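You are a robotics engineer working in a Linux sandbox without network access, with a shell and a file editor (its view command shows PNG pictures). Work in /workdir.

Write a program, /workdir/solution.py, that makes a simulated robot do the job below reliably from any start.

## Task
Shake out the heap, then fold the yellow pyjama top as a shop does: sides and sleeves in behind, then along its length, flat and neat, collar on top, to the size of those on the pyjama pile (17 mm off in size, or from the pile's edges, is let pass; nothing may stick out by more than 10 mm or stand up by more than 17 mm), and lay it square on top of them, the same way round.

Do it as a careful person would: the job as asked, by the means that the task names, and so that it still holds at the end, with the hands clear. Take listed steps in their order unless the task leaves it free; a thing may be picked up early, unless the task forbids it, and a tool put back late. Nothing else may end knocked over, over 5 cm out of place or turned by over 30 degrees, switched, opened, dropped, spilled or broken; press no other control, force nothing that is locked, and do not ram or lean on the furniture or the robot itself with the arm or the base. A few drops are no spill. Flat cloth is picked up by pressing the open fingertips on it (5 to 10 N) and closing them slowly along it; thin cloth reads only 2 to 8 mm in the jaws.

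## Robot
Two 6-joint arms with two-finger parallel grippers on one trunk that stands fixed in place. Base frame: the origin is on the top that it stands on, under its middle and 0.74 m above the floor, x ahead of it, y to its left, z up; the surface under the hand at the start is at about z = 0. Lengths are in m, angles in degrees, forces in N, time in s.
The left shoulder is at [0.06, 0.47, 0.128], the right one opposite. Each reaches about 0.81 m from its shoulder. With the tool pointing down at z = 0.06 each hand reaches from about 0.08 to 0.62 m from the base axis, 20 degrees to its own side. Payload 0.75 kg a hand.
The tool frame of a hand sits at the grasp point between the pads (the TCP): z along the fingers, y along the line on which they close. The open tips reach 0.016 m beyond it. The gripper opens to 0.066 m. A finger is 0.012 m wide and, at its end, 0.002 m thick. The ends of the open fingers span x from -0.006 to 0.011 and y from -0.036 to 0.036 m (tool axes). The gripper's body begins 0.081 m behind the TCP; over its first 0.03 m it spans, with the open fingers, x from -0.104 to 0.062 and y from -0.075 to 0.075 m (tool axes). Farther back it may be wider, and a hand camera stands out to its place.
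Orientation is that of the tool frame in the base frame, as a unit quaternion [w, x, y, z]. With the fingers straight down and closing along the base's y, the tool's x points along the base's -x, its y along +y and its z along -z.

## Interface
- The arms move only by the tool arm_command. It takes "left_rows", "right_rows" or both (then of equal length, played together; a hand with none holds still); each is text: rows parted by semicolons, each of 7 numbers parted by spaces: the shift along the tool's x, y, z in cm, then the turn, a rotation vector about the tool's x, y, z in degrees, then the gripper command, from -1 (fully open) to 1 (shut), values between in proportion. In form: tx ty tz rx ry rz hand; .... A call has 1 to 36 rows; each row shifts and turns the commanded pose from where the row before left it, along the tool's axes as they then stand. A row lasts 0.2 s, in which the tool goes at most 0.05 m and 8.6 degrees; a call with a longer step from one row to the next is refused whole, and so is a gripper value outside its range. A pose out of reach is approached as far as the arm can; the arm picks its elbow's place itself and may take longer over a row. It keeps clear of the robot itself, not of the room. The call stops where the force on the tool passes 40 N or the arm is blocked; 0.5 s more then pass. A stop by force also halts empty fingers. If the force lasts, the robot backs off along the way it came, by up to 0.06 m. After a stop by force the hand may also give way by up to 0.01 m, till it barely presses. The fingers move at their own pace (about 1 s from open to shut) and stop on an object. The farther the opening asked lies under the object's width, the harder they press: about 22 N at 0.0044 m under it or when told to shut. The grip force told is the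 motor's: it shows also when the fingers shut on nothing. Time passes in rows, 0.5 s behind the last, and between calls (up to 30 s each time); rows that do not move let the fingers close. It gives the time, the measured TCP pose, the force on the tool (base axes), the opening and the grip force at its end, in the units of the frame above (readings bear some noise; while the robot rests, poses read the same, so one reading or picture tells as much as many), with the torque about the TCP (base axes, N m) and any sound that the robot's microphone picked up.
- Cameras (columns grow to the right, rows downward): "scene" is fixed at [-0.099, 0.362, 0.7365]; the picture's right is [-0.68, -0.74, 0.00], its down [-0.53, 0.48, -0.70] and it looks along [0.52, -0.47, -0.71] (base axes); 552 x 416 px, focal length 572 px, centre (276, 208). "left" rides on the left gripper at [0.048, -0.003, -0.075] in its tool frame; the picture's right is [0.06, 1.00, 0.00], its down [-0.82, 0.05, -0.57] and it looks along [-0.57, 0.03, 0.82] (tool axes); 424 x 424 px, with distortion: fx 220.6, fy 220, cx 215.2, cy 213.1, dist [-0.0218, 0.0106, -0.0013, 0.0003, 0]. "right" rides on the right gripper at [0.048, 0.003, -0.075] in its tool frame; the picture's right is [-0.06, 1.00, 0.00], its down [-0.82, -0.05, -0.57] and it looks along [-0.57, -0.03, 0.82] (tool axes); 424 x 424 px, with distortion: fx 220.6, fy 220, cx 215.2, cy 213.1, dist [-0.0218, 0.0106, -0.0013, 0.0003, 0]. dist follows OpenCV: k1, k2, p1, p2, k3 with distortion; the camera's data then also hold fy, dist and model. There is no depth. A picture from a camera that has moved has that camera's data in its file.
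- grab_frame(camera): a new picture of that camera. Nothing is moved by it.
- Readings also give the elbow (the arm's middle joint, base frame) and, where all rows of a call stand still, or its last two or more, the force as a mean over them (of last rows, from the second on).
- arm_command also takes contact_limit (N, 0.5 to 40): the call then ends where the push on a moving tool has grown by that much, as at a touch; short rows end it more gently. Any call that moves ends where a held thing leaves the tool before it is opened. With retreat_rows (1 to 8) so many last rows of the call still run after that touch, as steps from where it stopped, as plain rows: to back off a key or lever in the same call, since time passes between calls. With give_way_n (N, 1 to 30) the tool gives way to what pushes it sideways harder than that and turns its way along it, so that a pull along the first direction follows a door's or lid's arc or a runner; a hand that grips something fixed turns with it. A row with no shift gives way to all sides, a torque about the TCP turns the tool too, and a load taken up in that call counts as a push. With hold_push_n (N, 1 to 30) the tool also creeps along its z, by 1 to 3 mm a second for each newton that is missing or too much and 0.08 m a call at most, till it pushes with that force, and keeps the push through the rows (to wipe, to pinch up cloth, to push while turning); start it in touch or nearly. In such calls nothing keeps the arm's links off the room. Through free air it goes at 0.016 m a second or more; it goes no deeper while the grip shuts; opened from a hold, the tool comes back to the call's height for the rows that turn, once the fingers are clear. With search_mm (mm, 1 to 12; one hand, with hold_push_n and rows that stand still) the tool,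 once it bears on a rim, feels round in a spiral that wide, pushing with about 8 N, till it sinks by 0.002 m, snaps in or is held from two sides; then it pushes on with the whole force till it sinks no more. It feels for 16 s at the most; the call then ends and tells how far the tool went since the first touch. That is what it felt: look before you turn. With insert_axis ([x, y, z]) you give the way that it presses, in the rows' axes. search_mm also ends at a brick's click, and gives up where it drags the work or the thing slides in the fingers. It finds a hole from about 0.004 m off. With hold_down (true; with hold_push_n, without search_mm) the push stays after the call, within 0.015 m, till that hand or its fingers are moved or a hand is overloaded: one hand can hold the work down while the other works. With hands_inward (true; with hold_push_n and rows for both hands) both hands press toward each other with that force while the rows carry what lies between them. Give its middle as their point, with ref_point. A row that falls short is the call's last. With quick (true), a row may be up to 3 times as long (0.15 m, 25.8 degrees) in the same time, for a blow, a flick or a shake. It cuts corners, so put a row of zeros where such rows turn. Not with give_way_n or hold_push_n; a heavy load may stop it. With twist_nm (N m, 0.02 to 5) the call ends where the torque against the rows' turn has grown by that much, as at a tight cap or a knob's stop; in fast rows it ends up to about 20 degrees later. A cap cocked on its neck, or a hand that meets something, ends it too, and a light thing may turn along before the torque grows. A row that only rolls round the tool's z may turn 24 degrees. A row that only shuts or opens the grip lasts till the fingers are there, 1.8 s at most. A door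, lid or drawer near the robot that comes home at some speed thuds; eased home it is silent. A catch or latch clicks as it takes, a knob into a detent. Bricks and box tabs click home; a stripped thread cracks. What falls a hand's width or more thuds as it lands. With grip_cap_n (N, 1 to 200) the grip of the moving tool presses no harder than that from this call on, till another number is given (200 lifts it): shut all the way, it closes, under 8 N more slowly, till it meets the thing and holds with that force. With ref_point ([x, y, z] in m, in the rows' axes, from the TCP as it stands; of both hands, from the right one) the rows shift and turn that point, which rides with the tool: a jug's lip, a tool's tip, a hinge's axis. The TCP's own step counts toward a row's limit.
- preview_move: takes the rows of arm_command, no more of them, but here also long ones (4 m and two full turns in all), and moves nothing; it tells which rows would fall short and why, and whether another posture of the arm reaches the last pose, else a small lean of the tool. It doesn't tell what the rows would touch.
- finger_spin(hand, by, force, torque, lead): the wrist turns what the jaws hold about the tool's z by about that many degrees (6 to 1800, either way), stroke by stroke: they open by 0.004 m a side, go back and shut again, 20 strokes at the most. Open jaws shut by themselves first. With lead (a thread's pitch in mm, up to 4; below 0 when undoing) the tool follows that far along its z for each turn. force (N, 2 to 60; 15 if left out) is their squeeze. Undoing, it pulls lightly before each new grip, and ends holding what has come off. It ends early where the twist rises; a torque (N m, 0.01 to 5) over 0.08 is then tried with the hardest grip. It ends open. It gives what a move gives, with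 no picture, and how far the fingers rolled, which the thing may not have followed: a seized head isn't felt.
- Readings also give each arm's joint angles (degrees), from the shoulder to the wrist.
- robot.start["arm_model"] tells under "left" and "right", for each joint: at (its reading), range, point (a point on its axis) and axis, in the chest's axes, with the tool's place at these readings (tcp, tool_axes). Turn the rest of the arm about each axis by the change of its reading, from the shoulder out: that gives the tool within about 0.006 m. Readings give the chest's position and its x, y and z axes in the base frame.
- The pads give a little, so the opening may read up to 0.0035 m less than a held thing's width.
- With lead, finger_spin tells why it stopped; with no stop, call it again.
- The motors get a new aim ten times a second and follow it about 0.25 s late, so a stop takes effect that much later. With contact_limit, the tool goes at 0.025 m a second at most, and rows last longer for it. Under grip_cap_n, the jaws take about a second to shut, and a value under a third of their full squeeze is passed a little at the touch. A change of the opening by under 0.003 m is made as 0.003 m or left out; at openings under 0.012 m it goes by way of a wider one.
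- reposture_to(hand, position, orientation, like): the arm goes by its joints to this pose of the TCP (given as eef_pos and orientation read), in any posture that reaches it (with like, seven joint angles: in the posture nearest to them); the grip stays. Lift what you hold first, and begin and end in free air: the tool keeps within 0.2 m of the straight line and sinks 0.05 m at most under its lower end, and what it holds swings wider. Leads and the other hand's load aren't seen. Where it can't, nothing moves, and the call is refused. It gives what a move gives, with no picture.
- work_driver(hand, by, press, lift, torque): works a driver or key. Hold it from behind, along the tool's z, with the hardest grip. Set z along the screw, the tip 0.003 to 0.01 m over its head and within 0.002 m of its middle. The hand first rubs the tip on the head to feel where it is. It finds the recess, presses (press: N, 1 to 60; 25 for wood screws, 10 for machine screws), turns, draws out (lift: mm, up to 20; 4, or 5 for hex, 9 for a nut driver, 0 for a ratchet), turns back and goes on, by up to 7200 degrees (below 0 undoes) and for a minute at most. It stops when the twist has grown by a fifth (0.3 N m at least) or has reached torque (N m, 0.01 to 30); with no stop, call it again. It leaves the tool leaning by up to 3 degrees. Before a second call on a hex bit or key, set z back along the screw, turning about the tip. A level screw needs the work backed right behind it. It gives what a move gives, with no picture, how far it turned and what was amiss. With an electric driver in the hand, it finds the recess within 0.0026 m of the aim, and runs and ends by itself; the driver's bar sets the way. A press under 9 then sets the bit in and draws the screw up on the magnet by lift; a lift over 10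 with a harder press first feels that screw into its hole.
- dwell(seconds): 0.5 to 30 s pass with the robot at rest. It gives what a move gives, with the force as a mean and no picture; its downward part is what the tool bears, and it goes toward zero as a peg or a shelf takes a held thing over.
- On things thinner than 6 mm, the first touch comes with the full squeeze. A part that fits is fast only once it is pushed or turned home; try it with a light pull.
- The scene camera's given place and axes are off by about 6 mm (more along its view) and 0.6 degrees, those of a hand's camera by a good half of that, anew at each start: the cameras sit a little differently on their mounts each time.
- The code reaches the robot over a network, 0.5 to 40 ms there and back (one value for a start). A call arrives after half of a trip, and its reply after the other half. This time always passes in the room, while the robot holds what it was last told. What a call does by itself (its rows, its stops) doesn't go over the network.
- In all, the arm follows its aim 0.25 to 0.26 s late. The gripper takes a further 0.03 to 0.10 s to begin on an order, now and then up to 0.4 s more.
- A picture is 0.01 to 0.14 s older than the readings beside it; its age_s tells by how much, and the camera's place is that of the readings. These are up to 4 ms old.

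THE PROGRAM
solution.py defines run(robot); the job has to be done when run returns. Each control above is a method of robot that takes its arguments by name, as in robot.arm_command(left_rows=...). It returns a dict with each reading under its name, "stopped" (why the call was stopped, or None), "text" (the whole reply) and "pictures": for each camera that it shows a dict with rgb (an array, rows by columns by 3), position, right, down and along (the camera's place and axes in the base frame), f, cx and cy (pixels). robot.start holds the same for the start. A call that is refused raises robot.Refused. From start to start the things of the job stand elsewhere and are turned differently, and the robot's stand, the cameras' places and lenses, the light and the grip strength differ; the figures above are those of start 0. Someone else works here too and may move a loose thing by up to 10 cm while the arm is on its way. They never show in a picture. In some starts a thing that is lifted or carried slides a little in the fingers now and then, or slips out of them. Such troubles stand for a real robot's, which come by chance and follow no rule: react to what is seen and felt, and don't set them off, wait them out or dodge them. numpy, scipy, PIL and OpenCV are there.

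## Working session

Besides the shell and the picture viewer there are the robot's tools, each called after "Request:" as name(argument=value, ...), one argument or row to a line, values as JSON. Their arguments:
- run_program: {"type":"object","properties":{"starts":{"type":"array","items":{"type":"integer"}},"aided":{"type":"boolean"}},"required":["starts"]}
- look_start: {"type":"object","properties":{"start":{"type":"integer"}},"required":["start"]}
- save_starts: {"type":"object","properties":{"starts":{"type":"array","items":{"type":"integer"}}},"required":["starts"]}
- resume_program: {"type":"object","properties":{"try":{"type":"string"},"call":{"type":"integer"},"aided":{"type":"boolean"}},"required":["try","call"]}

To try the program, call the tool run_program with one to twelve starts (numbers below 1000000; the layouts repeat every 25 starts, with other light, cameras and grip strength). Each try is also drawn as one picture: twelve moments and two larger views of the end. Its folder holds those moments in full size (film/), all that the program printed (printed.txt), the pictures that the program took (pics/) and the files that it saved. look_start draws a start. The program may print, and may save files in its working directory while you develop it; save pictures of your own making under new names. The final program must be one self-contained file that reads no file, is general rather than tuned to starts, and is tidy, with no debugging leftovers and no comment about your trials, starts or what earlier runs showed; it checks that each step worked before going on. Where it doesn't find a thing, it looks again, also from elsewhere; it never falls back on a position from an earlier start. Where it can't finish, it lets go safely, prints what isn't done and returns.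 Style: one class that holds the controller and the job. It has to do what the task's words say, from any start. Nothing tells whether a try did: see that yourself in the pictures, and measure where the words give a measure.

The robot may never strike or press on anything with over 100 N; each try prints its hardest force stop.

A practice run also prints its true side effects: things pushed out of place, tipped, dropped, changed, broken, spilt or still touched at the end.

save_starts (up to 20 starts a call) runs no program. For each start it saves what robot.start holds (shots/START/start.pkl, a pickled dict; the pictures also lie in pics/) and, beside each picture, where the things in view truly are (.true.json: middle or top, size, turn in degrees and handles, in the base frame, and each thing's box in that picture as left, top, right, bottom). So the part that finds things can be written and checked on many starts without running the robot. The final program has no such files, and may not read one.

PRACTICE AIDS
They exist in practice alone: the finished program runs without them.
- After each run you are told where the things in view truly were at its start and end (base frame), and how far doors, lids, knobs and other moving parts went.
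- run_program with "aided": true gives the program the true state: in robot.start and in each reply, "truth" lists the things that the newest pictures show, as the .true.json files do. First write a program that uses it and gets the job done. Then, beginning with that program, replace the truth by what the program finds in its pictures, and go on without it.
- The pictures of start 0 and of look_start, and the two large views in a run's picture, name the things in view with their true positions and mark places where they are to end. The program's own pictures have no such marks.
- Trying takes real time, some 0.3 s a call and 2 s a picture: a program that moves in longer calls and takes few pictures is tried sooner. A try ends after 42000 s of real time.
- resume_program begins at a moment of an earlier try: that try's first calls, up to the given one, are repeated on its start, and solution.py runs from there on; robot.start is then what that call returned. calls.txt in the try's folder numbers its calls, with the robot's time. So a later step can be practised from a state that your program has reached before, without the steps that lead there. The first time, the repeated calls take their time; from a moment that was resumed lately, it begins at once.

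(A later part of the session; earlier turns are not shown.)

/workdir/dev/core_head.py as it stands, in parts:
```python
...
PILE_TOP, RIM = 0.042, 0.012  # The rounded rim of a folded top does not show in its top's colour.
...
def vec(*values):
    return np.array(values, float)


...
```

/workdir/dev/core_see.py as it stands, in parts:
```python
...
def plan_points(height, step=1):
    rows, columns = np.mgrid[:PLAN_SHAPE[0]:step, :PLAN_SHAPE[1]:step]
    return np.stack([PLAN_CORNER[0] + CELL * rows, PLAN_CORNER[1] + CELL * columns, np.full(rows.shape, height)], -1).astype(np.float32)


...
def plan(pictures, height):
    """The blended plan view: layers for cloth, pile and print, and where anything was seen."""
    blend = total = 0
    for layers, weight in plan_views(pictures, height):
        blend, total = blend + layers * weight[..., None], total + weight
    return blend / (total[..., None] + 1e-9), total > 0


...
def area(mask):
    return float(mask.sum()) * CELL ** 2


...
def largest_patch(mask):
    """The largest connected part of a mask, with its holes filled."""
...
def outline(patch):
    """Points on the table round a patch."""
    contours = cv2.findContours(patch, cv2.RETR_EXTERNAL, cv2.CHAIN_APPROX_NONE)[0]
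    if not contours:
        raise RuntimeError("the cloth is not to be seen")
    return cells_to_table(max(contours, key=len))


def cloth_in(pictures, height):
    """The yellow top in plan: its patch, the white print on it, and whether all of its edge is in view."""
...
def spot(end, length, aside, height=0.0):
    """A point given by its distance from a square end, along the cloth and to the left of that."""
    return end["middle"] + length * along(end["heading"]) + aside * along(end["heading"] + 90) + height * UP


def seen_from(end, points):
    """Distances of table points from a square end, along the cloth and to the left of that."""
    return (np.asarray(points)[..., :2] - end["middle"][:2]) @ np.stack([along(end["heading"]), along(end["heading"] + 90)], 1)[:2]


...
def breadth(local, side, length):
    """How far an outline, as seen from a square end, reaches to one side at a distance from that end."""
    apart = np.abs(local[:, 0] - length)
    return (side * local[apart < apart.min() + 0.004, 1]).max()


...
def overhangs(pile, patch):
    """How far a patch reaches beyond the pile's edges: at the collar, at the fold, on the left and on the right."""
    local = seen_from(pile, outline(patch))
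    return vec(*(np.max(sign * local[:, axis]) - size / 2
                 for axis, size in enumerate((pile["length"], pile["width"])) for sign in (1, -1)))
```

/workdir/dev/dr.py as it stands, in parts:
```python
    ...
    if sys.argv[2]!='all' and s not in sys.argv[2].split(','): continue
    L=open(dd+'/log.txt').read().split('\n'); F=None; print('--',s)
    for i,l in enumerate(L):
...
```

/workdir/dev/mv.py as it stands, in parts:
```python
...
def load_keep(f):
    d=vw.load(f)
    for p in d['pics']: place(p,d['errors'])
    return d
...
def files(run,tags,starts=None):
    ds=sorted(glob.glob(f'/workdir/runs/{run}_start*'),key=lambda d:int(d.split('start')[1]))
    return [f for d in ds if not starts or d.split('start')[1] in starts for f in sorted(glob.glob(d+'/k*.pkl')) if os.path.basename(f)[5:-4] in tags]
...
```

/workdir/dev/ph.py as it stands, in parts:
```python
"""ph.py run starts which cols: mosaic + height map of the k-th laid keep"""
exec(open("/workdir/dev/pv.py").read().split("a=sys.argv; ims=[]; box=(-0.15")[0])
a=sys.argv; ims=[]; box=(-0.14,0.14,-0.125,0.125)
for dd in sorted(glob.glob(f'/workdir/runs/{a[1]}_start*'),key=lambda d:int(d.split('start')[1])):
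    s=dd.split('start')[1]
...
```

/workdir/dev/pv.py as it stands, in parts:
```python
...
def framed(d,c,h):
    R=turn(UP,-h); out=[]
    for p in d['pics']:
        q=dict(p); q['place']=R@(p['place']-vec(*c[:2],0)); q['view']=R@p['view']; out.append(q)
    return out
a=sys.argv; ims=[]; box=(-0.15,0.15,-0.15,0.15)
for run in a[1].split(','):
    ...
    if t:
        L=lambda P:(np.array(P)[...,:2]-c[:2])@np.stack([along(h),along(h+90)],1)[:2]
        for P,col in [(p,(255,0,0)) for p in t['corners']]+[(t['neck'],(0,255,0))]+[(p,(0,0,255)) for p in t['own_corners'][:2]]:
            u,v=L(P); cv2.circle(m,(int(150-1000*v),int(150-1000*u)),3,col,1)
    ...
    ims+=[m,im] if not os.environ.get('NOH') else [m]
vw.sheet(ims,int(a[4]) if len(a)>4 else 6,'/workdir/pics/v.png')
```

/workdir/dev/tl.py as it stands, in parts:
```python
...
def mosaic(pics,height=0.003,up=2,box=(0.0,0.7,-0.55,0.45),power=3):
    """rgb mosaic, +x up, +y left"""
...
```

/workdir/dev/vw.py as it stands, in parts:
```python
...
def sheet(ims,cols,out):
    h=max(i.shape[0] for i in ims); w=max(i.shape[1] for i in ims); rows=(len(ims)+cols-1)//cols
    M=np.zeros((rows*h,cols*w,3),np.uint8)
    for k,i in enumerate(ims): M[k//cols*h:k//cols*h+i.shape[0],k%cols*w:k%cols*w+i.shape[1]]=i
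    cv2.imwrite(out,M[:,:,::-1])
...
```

```bash
cd /workdir; cat > dev/sf.py <<'E'
"""sf.py run starts: side folds step by step"""
exec(open("/workdir/dev/pv.py").read().split("a=sys.argv; ims=[]; box=(-0.15")[0])
import re
a=sys.argv; ims=[]; mm=lambda a:' '.join('%4d'%round(1000*x) for x in np.ravel(a))
for dd in sorted(glob.glob(f'/workdir/runs/{a[1]}_start*'),key=lambda d:int(d.split('start')[1])):
    s=dd.split('start')[1]
    if a[2]!='all' and s not in a[2].split(','): continue
    L=open(dd+'/log.txt').read().split('\n'); k=[i for i,l in enumerate(L) if ' sides ' in l]
    if not k: continue
    top=eval([x for x in L[:k[0]] if 'SEE_TOP' in x][-1].split('SEE_TOP ')[1].replace('array','np.array'))
    fs=files(a[1],['sides','strip'],[s]); fs=fs[:[i for i,f in enumerate(fs+['strip']) if 'strip' in f][0]+1]; out=[]
    for f in fs:
        d=load_keep(f); loc=seen_from(top,outline(cloth_in(d['pics'],0.006)['patch'])); C=seen_from(top,np.array(d['truth']['own_corners'][:2])); C=C[np.argsort(-C[:,1])]
        out.append(mm([breadth(loc,1,0.035),breadth(loc,-1,0.035)])+' ('+mm(C[:,1])+')')
        if len(a)>3 and f!=fs[0]:
            m=mosaic(framed(d,spot(top,0.22,0),top['heading']),0.008,1.6,(-0.25,0.25,-0.18,0.18),power=5)[:400,:288].copy(); cv2.putText(m,s,(4,14),0,0.5,(255,255,255),1)
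            for u,v in C: cv2.circle(m,(int(144-800*v),int(200-800*(u-0.22))),3,(0,0,255),1)
            ims.append(m)
    print(s,re.findall(r"HEM_ALLOWANCE': ([-0-9.]*)",L[0]),' | '.join(out),[x.split()[-1] for x in L[k[0]:] if 'PINCH fold_point' in x][:3])
if ims: vw.sheet(ims,int(a[3]),'/workdir/pics/v.png')
E
python3 dev/sf.py 027 all; python3 dev/sf.py 027 78,79,80,82,95,98 8 >/dev/null
```

```text
75 ['0.012']  162  162 ( 159 -160) |   90  160 (  29 -158) |   82   94 (  23  -25) |   78   94 (  13  -25) |   78   80 (  13  -18) ['0.0024', '0.0024', '0.0019']
77 ['0.02']  162  163 ( 159 -151) |   84  163 (  19 -153) |   76   89 (  12  -18) |   62   89 (   2  -18) |   64   89 (   2  -10) ['0.0026', '0.0022', '0.0019']
78 ['0.012']  164  164 ( 160 -163) |   94  160 (  47 -161) |   88   92 (  40  -23) |   74   92 (  11  -22) |   72   74 (  11   -5) ['0.0022', '0.0026', '0.0022']
79 ['0.02']  162  162 ( 160 -161) |   86  164 (  33 -164) |   84   86 (  29  -15) |   66   84 (  14  -13) |   66   78 (  13   -1) ['0.0022', '0.0027', '0.0027']
80 ['0.012']  153  163 ( 140 -155) |   97  153 (  39 -150) |   93   97 (  33  -32) |   73   97 (  28  -32) |   75   75 (  28  -27) ['0.0022', '0.0031', '0.0034']
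82 ['0.02']  163  162 ( 156 -163) |   86  164 (  24 -164) |   82   87 (  20  -25) |   81   86 (  14  -27) |   80   86 (  14  -15) ['0.0034', '0.0025', '0.0032']
83 ['0.012']  157  159 ( 150 -156) |   97  155 (  40 -153) |   91   91 (  32  -23) |   67   91 (  23  -23) |   67   87 (  23  -12) ['0.0023', '0.0026', '0.002']
86 ['0.02']  155  155 ( 146 -157) |   77  167 (  24 -173) |   73  103 (  19  -30) |   59  101 (  10  -31) |   61  101 (   9  -25) ['0.0024', '0.0024', '0.002']
89 ['0.012']  164  163 ( 153 -167) |   86  161 (  33 -166) |   84   87 (  32  -33) |   72   87 (  -9  -33) |   72   85 (  -9  -20) ['0.003', '0.0021', '0.0028']
90 ['0.02']  163  161 ( 162 -162) |   89  163 (  24 -165) |   87   85 (  20  -28) |   69   85 (   4  -28) |   67   85 (   4   -4) ['0.0024', '0.0024', '0.0046']
95 ['0.012']  162  166 ( 150 -155) |   94  166 (  33 -155) |   90   92 (  29  -25) |   70   92 (  24  -25) |   68   66 (  24   -7) ['0.0032', '0.0029', '0.0034']
98 ['0.02']  161  161 ( 143 -159) |   81  171 (  13 -170) |   77  101 (   9  -22) |   61  101 (   4  -22) |   61   89 (   4  -16) ['0.0024', '0.0024', '0.002']
```

View /workdir/pics/v.png

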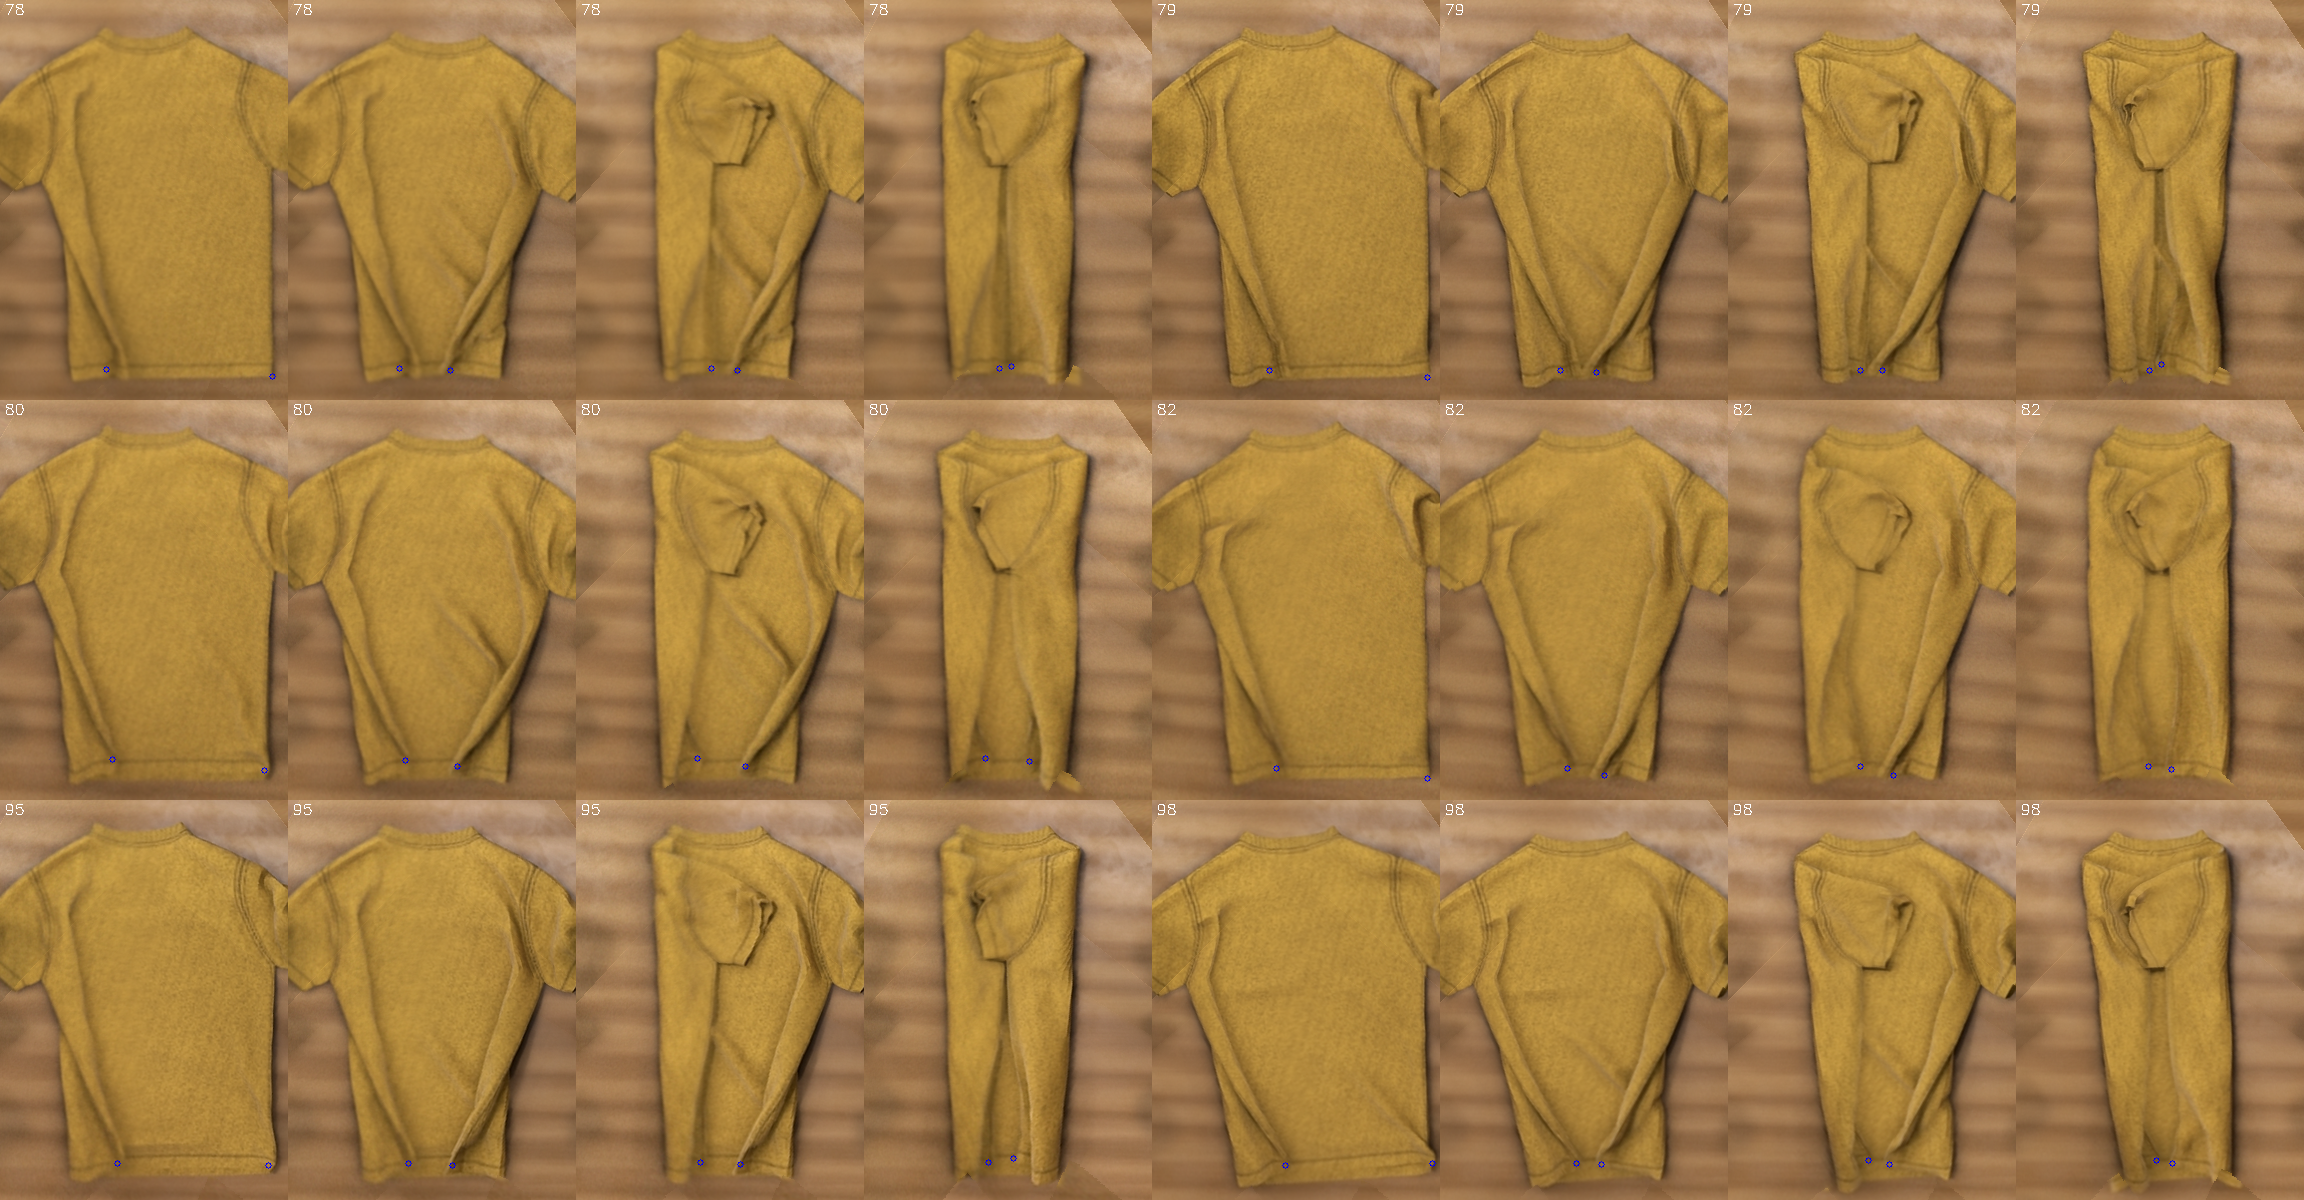

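```bash
cd /workdir; for s in 75 77 78 79 80 82 83 86 89 95 98; do echo -n "$s "; tac runs/027_start$s/log.txt | awk '/OVERHANGS/{f=1} f' | grep -m1 " 9  l \[\| 1[0-9]  l \[.*g0.05[0-9]* r .*g0.05" | cut -d']' -f2- | cut -c1-190; done; cat dev/fake2.py
```

```text
75     9  l [ 0.286 -0.116  0.057] e[1. 0. 3.] F[0.2, -1.0, 12.1] g0.0547 r [ 0.315 -0.232  0.055] e[-0.  0.  1.] F[0.0, -0.3, 4.7] g0.0546 
77     9  l [ 0.228 -0.17   0.055] e[-1. -0.  1.] F[-0.2, -1.7, 13.4] g0.0547 r [ 0.277 -0.28   0.055] e[-0. -0.  1.] F[-0.3, -0.4, 3.2] g0.055 
78     9  l [ 0.139 -0.216  0.056] e[ 2. -0.  2.] F[0.4, 0.7, 6.5] g0.0548 r [ 0.187 -0.325  0.055] e[-0.  0.  1.] F[-0.4, -0.2, 3.2] g0.0548 
79     9  l [ 0.372 -0.118  0.058] e[ 1. -3. 11.] F[-3.8, 4.8, 11.3] g0.0547 r [ 0.434 -0.217  0.053] e[1. 1. 7.] F[-1.7, -1.4, 15.6] g0.0546 
80     9  l [ 0.245 -0.15   0.055] e[ 1. -0.  9.] F[-0.3, 1.8, 16.0] g0.0543 r [ 0.276 -0.264  0.051] e[1. 1. 5.] F[-1.4, -3.2, 13.7] g0.0549 
82     9  l [ 0.206 -0.185  0.061] e[-8. -6. 15.] F[-3.2, -6.2, 10.4] g0.0541 r [ 0.255 -0.29   0.053] e[-0.  1.  7.] F[-6.3, -8.9, 30.5] g0.0545 
83     9  l [ 0.313 -0.127  0.058] e[2. 0. 4.] F[-0.8, 1.6, 6.9] g0.0545 r [ 0.356 -0.239  0.054] e[-0. -1.  0.] F[0.5, 1.1, 4.2] g0.0548 
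86     9  l [ 0.321 -0.134  0.061] e[ 1. -1.  7.] F[0.3, -1.9, 14.7] g0.0552 r [ 0.369 -0.243  0.057] e[-1. -1.  3.] F[-0.3, -3.5, 10.7] g0.0552 
89     9  l [ 0.194 -0.13   0.054] e[ 0. -1.  0.] F[0.1, -2.0, 7.4] g0.0552 r [ 0.197 -0.249  0.056] e[1. 0. 2.] F[-0.2, -0.2, 3.5] g0.055 
95     9  l [ 0.371 -0.107  0.053] e[ 1. -2.  7.] F[-1.0, 1.9, 10.1] g0.0549 r [ 0.438 -0.202  0.052] e[-0.  2.  6.] F[-2.3, -0.6, 15.6] g0.0546 
98     9  l [ 0.365 -0.118  0.054] e[ 1. -1.  8.] F[-1.4, 2.8, 9.4] g0.0548 r [ 0.424 -0.222  0.052] e[1. 0. 6.] F[-1.6, 0.1, 11.5] g0.0548 
"""kinematic stand-in with a flat painted world"""
import random, pickle, sys, os, glob, json, numpy as np, cv2
from scipy.spatial.transform import Rotation as Rot
src = open('/workdir/solution.py').read(); ns = {}; exec(src, ns); globals().update({k: v for k, v in ns.items() if not k.startswith('__')})
def shirt(kind, hem, heading):
    e = {"middle": vec(*hem, 0), "heading": heading}
    h = {"flat": [(0, .162), (.25, .162), (.245, .22), (.33, .236), (.375, .155), (.43, .058), (.41, 0)],
         "flop": [(0, .162), (.2, .162), (.26, .24), (.28, .22), (.28, 0)], "strip": [(0, .095), (.41, .095), (.43, .058), (.41, 0)],
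         "laid": [(0, .095), (.21, .095), (.229, .058), (.21, 0)], "pack": [(.19, .095), (.41, .095), (.43, .058), (.41, 0)]}[kind]
    P = np.array([spot(e, *q, {"laid": 0.056, "pack": 0.014, "strip": 0.009}.get(kind, 0)) for q in h + [(a, -b) for a, b in h[::-1]]])
    return P, [spot(e, .015, .15), spot(e, .015, -.15), spot(e, .32, -.25), spot(e, .32, .25)]
class Fake:
    class Refused(Exception): pass
    def __init__(s, n):
        s.start = pickle.load(open(f'/workdir/shots/{n}/start.pkl', 'rb')); s.cur = dict(s.start); s.t = 0; s.n = n
        s.P = {h: (np.array(s.start[h + '_eef_pos']), Rot.from_quat(np.roll(s.start[h + '_orientation'], -1))) for h in HANDS}
        s.mount = {}
        for h in HANDS:
            p, R = s.P[h]; pic = s.start['pictures'][h]; s.mount[h] = (R.inv().apply(pic['position'] - p), R.inv().as_matrix() @ camera_axes(pic))
        for f in glob.glob(f'/workdir/shots/{n}/pics/*.true.json'):
            for t in json.load(open(f))['things']:
                if 'folded' in t['name'] and t['centre'][2] > 0.025: s.pile = t
        s.B = n % 25 in (2, 5, 8, 9, 11, 12, 20, 21, 23); s.releases = 0; s.closed = False; s.low = 9; s.gap = 9
    def arm_command(s, quick=False, **kw):
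        for h in HANDS:
            if h + '_rows' not in kw: continue
            p, R = s.P[h]; rows = [np.array(r.split(), float) for r in kw[h + '_rows'].split(';')]; k = 3 if quick else 1
            assert len(rows) <= 36
            for r in rows:
                assert np.linalg.norm(r[:3]) <= 5.0 * k and np.linalg.norm(r[3:6]) <= 8.6 * k and abs(r[6]) <= 1, r
                p = p + R.apply(r[:3] / 100); R = R * Rot.from_rotvec(r[3:6], degrees=True)
                if s.t > 3 and not feasible(h, p, R.as_matrix(), -0.5): print('infeasible', s.t, h, p.round(3), inverse_kinematics(h, p, R.as_matrix()))
            if 'hold_push_n' in kw: p = p + 0.008 * R.apply(kw.get('insert_axis', [0, 0, 1]))
            s.P[h] = (p, R); s.cur[h + '_eef_pos'] = list(p); s.cur[h + '_orientation'] = list(np.roll(R.as_quat(), 1)); s.cur[h + '_finger_gap'] = max(0.004, 0.033 * (1 - r[6]))
            if 'hold_push_n' in kw: s.P[h] = (p + 0.005 * R.apply(kw.get('insert_axis', [0, 0, 1])), R)
            q = inverse_kinematics(h, p, R.as_matrix()) * JOINT_SIGN[h]; s.cur[h + '_joint angles'] = list(np.insert(q, 2, 0))
        closed = any(s.cur[h + '_finger_gap'] < 0.005 for h in HANDS); s.releases += s.closed and not closed; s.closed = closed
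        s.t += 0.5 + 0.2 * len(rows); s.cur['time_s'] = s.t; s.cur['stopped'] = None
        if closed and 'hold_push_n' not in kw and random.random() < s.chance:
            s.cur['stopped'] = 'left the tool'; s.cur[random.choice([h for h in HANDS if s.cur[h + '_finger_gap'] < 0.005]) + '_finger_gap'] = 0.0
        return dict(s.cur)
    def reposture_to(s, hand, position, orientation, like=None):
        s.P[hand] = (np.array(position), Rot.from_quat(np.roll(orientation, -1))); s.t += 1
        return dict(s.cur)
    state = 'heap'; chance = float(os.environ.get('SLIP', 0))
    def world(s):
        k = s.state; hem, hd = (0.548, 0.05), 178
        if k == 'heap': return np.array([(.2, .07, 0), (.224, .156, 0), (.33, .14, 0), (.39, .02, 0), (.344, -.056, 0), (.25, -.03, 0)]), None, None
        if k == 'lay1': return (*shirt('flop', (0.49, 0.03), 176), vec(0.25, 0.04, 0) if s.B else None)
        if k == 'opened': return (*shirt('flop', (0.54, 0.09), 176), vec(0.3, 0.09, 0) if s.B else None)
        if k == 'across': return (*shirt('flop', (0.34, -0.03), 92), None)
        if k == 'near': return (*shirt('flat', (0.165, 0.05), 2), vec(0.42, 0.04, 0))
        if k == 'laid':
            e = {"middle": vec(*s.pile['centre'][:2], 0), "heading": s.pile['yaw'] + 90}
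            return (*shirt('laid', spot(e, -0.1145, 0)[:2], e['heading']), spot(e, -0.04, 0, 0.056))
        return (*shirt(k, hem, hd), None)
    def grab_frame(s, camera):
        pic = dict(s.start['pictures'][camera])
        if camera in HANDS:
            p, R = s.P[camera]; pic['position'] = p + R.apply(s.mount[camera][0]); pic['right'], pic['down'], pic['along'] = (R.as_matrix() @ s.mount[camera][1]).T
        pic['place'], pic['view'] = np.array(pic['position']), camera_axes(pic)
        im = np.zeros_like(pic['rgb']); im[:] = (165, 120, 78)
        def fill(P, c):
            P = np.vstack([np.linspace(a, b, 20) for a, b in zip(P, np.roll(P, -1, 0))]); cv2.fillPoly(im, [np.round(project(pic, P)[0] * 8).astype('i4')], c, cv2.LINE_AA, 3)
        disc = lambda c: np.array([c + 0.03 * along(a) for a in range(0, 360, 20)])
        e = {"middle": vec(*s.pile['centre'][:2], 0.04), "heading": s.pile['yaw'] + 90}
        fill(np.array([spot(e, *q) for q in ((-.11, .09), (.095, .09), (.11, .055), (.095, 0), (.11, -.055), (.095, -.09), (-.11, -.09))]), (60, 130, 120)); fill(disc(spot(e, -0.04, 0)), (220, 220, 215))
        P, own, moon = s.world(); fill(P, (175, 138, 58))
        if moon is not None: fill(disc(moon), (220, 220, 215))
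        pic['rgb'] = im; s.t += 0.05
        return dict(s.cur, pictures={camera: pic}, truth=[dict(name='yellow', neck=[0,0,1], top_z=0, own_corners=0)])
def hook(r):
    J = ns['Job']
    def after(name, f):
        def g(self, *a):
            out = getattr(J, name)(self, *a); f(self, *a); return out
        setattr(ns['Dev'], name, g)
    to = lambda k: lambda self, *a: setattr(r, 'state', k)
    after('slide', lambda self, way: setattr(r, 'pile', dict(centre=self.pile['middle'], yaw=self.pile['heading'] - 90)))
    for name, k in dict(spread_heap='lay1', shake_open='opened', lay_across='across', fold_sides='strip', fold_length='pack', lay_on_pile='laid').items(): after(name, to(k))
    after('lay_by_hem', lambda self, top, side, far: setattr(r, 'state', 'flat' if far else 'near'))
    fails = [1] * int(os.environ.get('REDO', 0))
    def check(self, *a):
        if fails: fails.pop(); raise RuntimeError('pretend')
    after('check_stack', check)
if __name__ == '__main__':
    ns['calibrate'] = lambda pics: ({c: np.zeros(12) for c in HANDS + ('scene',)}, {c: 9999 for c in HANDS + ('scene',)})
    for n in sys.argv[1:]:
        os.system(f'rm -rf /tmp/fk_start{n}; mkdir -p /tmp/fk_start{n}'); os.chdir(f'/tmp/fk_start{n}'); random.seed(int(n))
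        r = Fake(int(n)); hook(r); ns['run'](r); sys.stdout.write(f'sim time {round(r.t)} releases {r.releases}\n')
```

```bash
cd /workdir; cat > dev/pf.py <<'E'
"""pf.py run starts which: edge profiles of the k-th laid keep against the true pile"""
exec(open('/workdir/dev/mv.py').read().split("if __name__")[0])
mm=lambda a:' '.join('%3d'%round(1000*x) for x in np.ravel(a))
def stack_cloth(d,pile):
    corners = vec(-1, 1, 1, 1, 1, -1, -1, -1).reshape(4, 2) * (pile["length"] / 2, pile["width"] / 2)
    cells=seen_from(pile, plan_points(0.0)) / np.abs(corners[0])
    for p,a,b in zip(d['pics'],corners,np.roll(corners,1,axis=0)): p['trust']=1 + 30 * (cells @ np.sign((a + b).round(6)) >= np.abs(cells).max(2)).astype(np.uint8)
    return cloth_in(d['pics'],PILE_TOP+0.016)
if __name__=='__main__':
  a=sys.argv
  for dd in sorted(glob.glob(f'/workdir/runs/{a[1]}_start*'),key=lambda d:int(d.split('start')[1])):
    s=dd.split('start')[1]
    if a[2]!='all' and s not in a[2].split(','): continue
    fs=files(a[1],['laid'],[s])
    for f in (fs if a[3]=='all' else [fs[int(k)] for k in a[3].split(',') if fs]):
        d=load_keep(f); est=d['pile']; cloth=stack_cloth(d,est)
        pile=est
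        if d['piles']: c,h=d['piles'][True]; pile=dict(middle=vec(*c[:2],0),heading=h+90,length=.229,width=.189)
        L=seen_from(pile,outline(cloth['patch']))
        prof={'fold':[breadth(L[:,::-1],-1,v)-.1145 for v in np.linspace(-.07,.07,15)],'left':[breadth(L,1,u)-.0945 for u in np.linspace(-.09,.06,15)],'right':[breadth(L,-1,u)-.0945 for u in np.linspace(-.09,.06,15)]}
        o=overhangs(pile,cloth['patch'])
        teal=largest_patch(plan(d['pics'],PILE_TOP-0.002)[0][...,1]>0.5)
        print(s,f[-12:-9],'max',mm(o),'size',mm(o.reshape(2,2).sum(1)),'|',' | '.join(k+' '+mm([min(p),np.median(p)]) for k,p in prof.items()),'| moon %.4f'%area(cloth['white']),'z',d['truth'] and mm(d['truth']['top_z']-.042),'est',mm(seen_from(pile,est['middle'])),mm([est['length']-.229,est['width']-.189]),'teal',mm(overhangs(est,teal)) if teal.any() else '')
E
python3 dev/pf.py 027 all -1; python3 dev/pf.py 027 all 0 | cut -c1-40,112-
```

```text
75 022 max  -9  -5  11  -3 size -14   8 | fold -15 -10 | left   5   9 | right -20  -9 | moon 0.0027 z  33 est   4   1  -1  -1 teal   1 -206 -97 -33
77 024 max  35 -48  10  -6 size -13   4 | fold -57 -54 | left -96   5 | right -34 -13 | moon 0.0028 z  34 est  35  12  -4  -4 teal -163  27 -32  17
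78 023 max  -6  -6   9 -16 size -12  -8 | fold -22  -7 | left  -4   3 | right -21 -20 | moon 0.0026 z  28 est  -2   0   0  -3 teal -25 -20 -165   0
79 022 max  -9   5   0  -6 size  -5  -7 | fold   1   3 | left -15  -5 | right -10  -8 | moon 0.0025 z  33 est  -6   4  -1  -1 teal -147 -21  -4 -172
80 022 max -17   7  12  -5 size -10   7 | fold -22   2 | left   2   8 | right -14 -10 | moon 0.0027 z  35 est   1  -1  -2  -2 teal   1 -158 -14   0
82 024 max -41  35  10  -2 size  -7   8 | fold  20  27 | left -25   7 | right -29  -4 | moon 0.0031 z  34 est -20  -4   2   1 teal  12 -179   7 -10
83 025 max  -1  -8   8   3 size  -9  11 | fold -24 -12 | left  -9   5 | right  -8   1 | moon 0.0026 z  32 est  -7   2  -3  -3 teal -207  -6 -48 -15
86 022 max   9  -6  12  14 size   3  26 | fold -19 -10 | left   2   8 | right  -1   9 | moon 0.0026 z  35 est   0   2   5   2 teal -213  -7 -15 -106
89 023 max   4  -7   0  -2 size  -3  -2 | fold -27 -13 | left  -4  -3 | right -12  -5 | moon 0.0025 z  32 est  -4  -2  -5  -5 teal -209  -4 -20 -76
90 025 max -58  20  -7 -13 size -37 -20 | fold  13  17 | left -30 -11 | right -128 -21 | moon 0.0031 z  51 est  18   9  -3  -3 teal -13  -4   0   4
95 022 max   5   7   6  -2 size  12   4 | fold -48  -7 | left -44  -5 | right -20  -8 | moon 0.0023 z  47 est  -4  -1  -3  -1 teal -153  -8  -5 -134
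98 025 max   4  -6  -1   7 size  -2   6 | fold -11  -8 | left -19  -6 | right -11   3 | moon 0.0024 z  40 est   1   1  -2  -2 teal -221   3 -26 -72
75 019 max -38  14  11  -6 size -24   6  4   1  -1  -1 teal   2 -154   2  -3
77 019 max -20   3  -7   6 size -17  -1  5   0  -4  -4 teal   4 -166   2  -1
78 020 max -14  -7  12 -18 size -21  -6 -2  -1   0  -3 teal  -1 -18 -35  -1
79 019 max -45  18   3  -1 size -27   2 -6   4  -1  -1 teal   1 -152   0  -3
80 019 max -24  11  10  -6 size -14   4  1  -1  -2  -2 teal   3 -154   0  -1
82 021 max -33  18  15  -5 size -15  10 -4   2   2   1 teal  -2 -165  -8  -5
83 020 max -47  32   3   4 size -15   7 -7   1  -3  -3 teal   5 -167   1  -1
86 019 max -26   5  11  15 size -21  26  1   2   5   2 teal  -1 -194  -5  -6
89 020 max -38   7  -2  -5 size -31  -7 -3  -3  -5  -5 teal   3 -153   1  -3
90 021 max -59  21  -7 -10 size -38 -17 -3   2  -3  -3 teal   5 -20   2  -2
95 019 max -43  23   8  -4 size -20   5 -3  -1  -3  -1 teal   4 -150  -2  -4
98 020 max -25   8   7   3 size -17  10 -7  -1  -2  -2 teal  -1 -184 -109  -2
```

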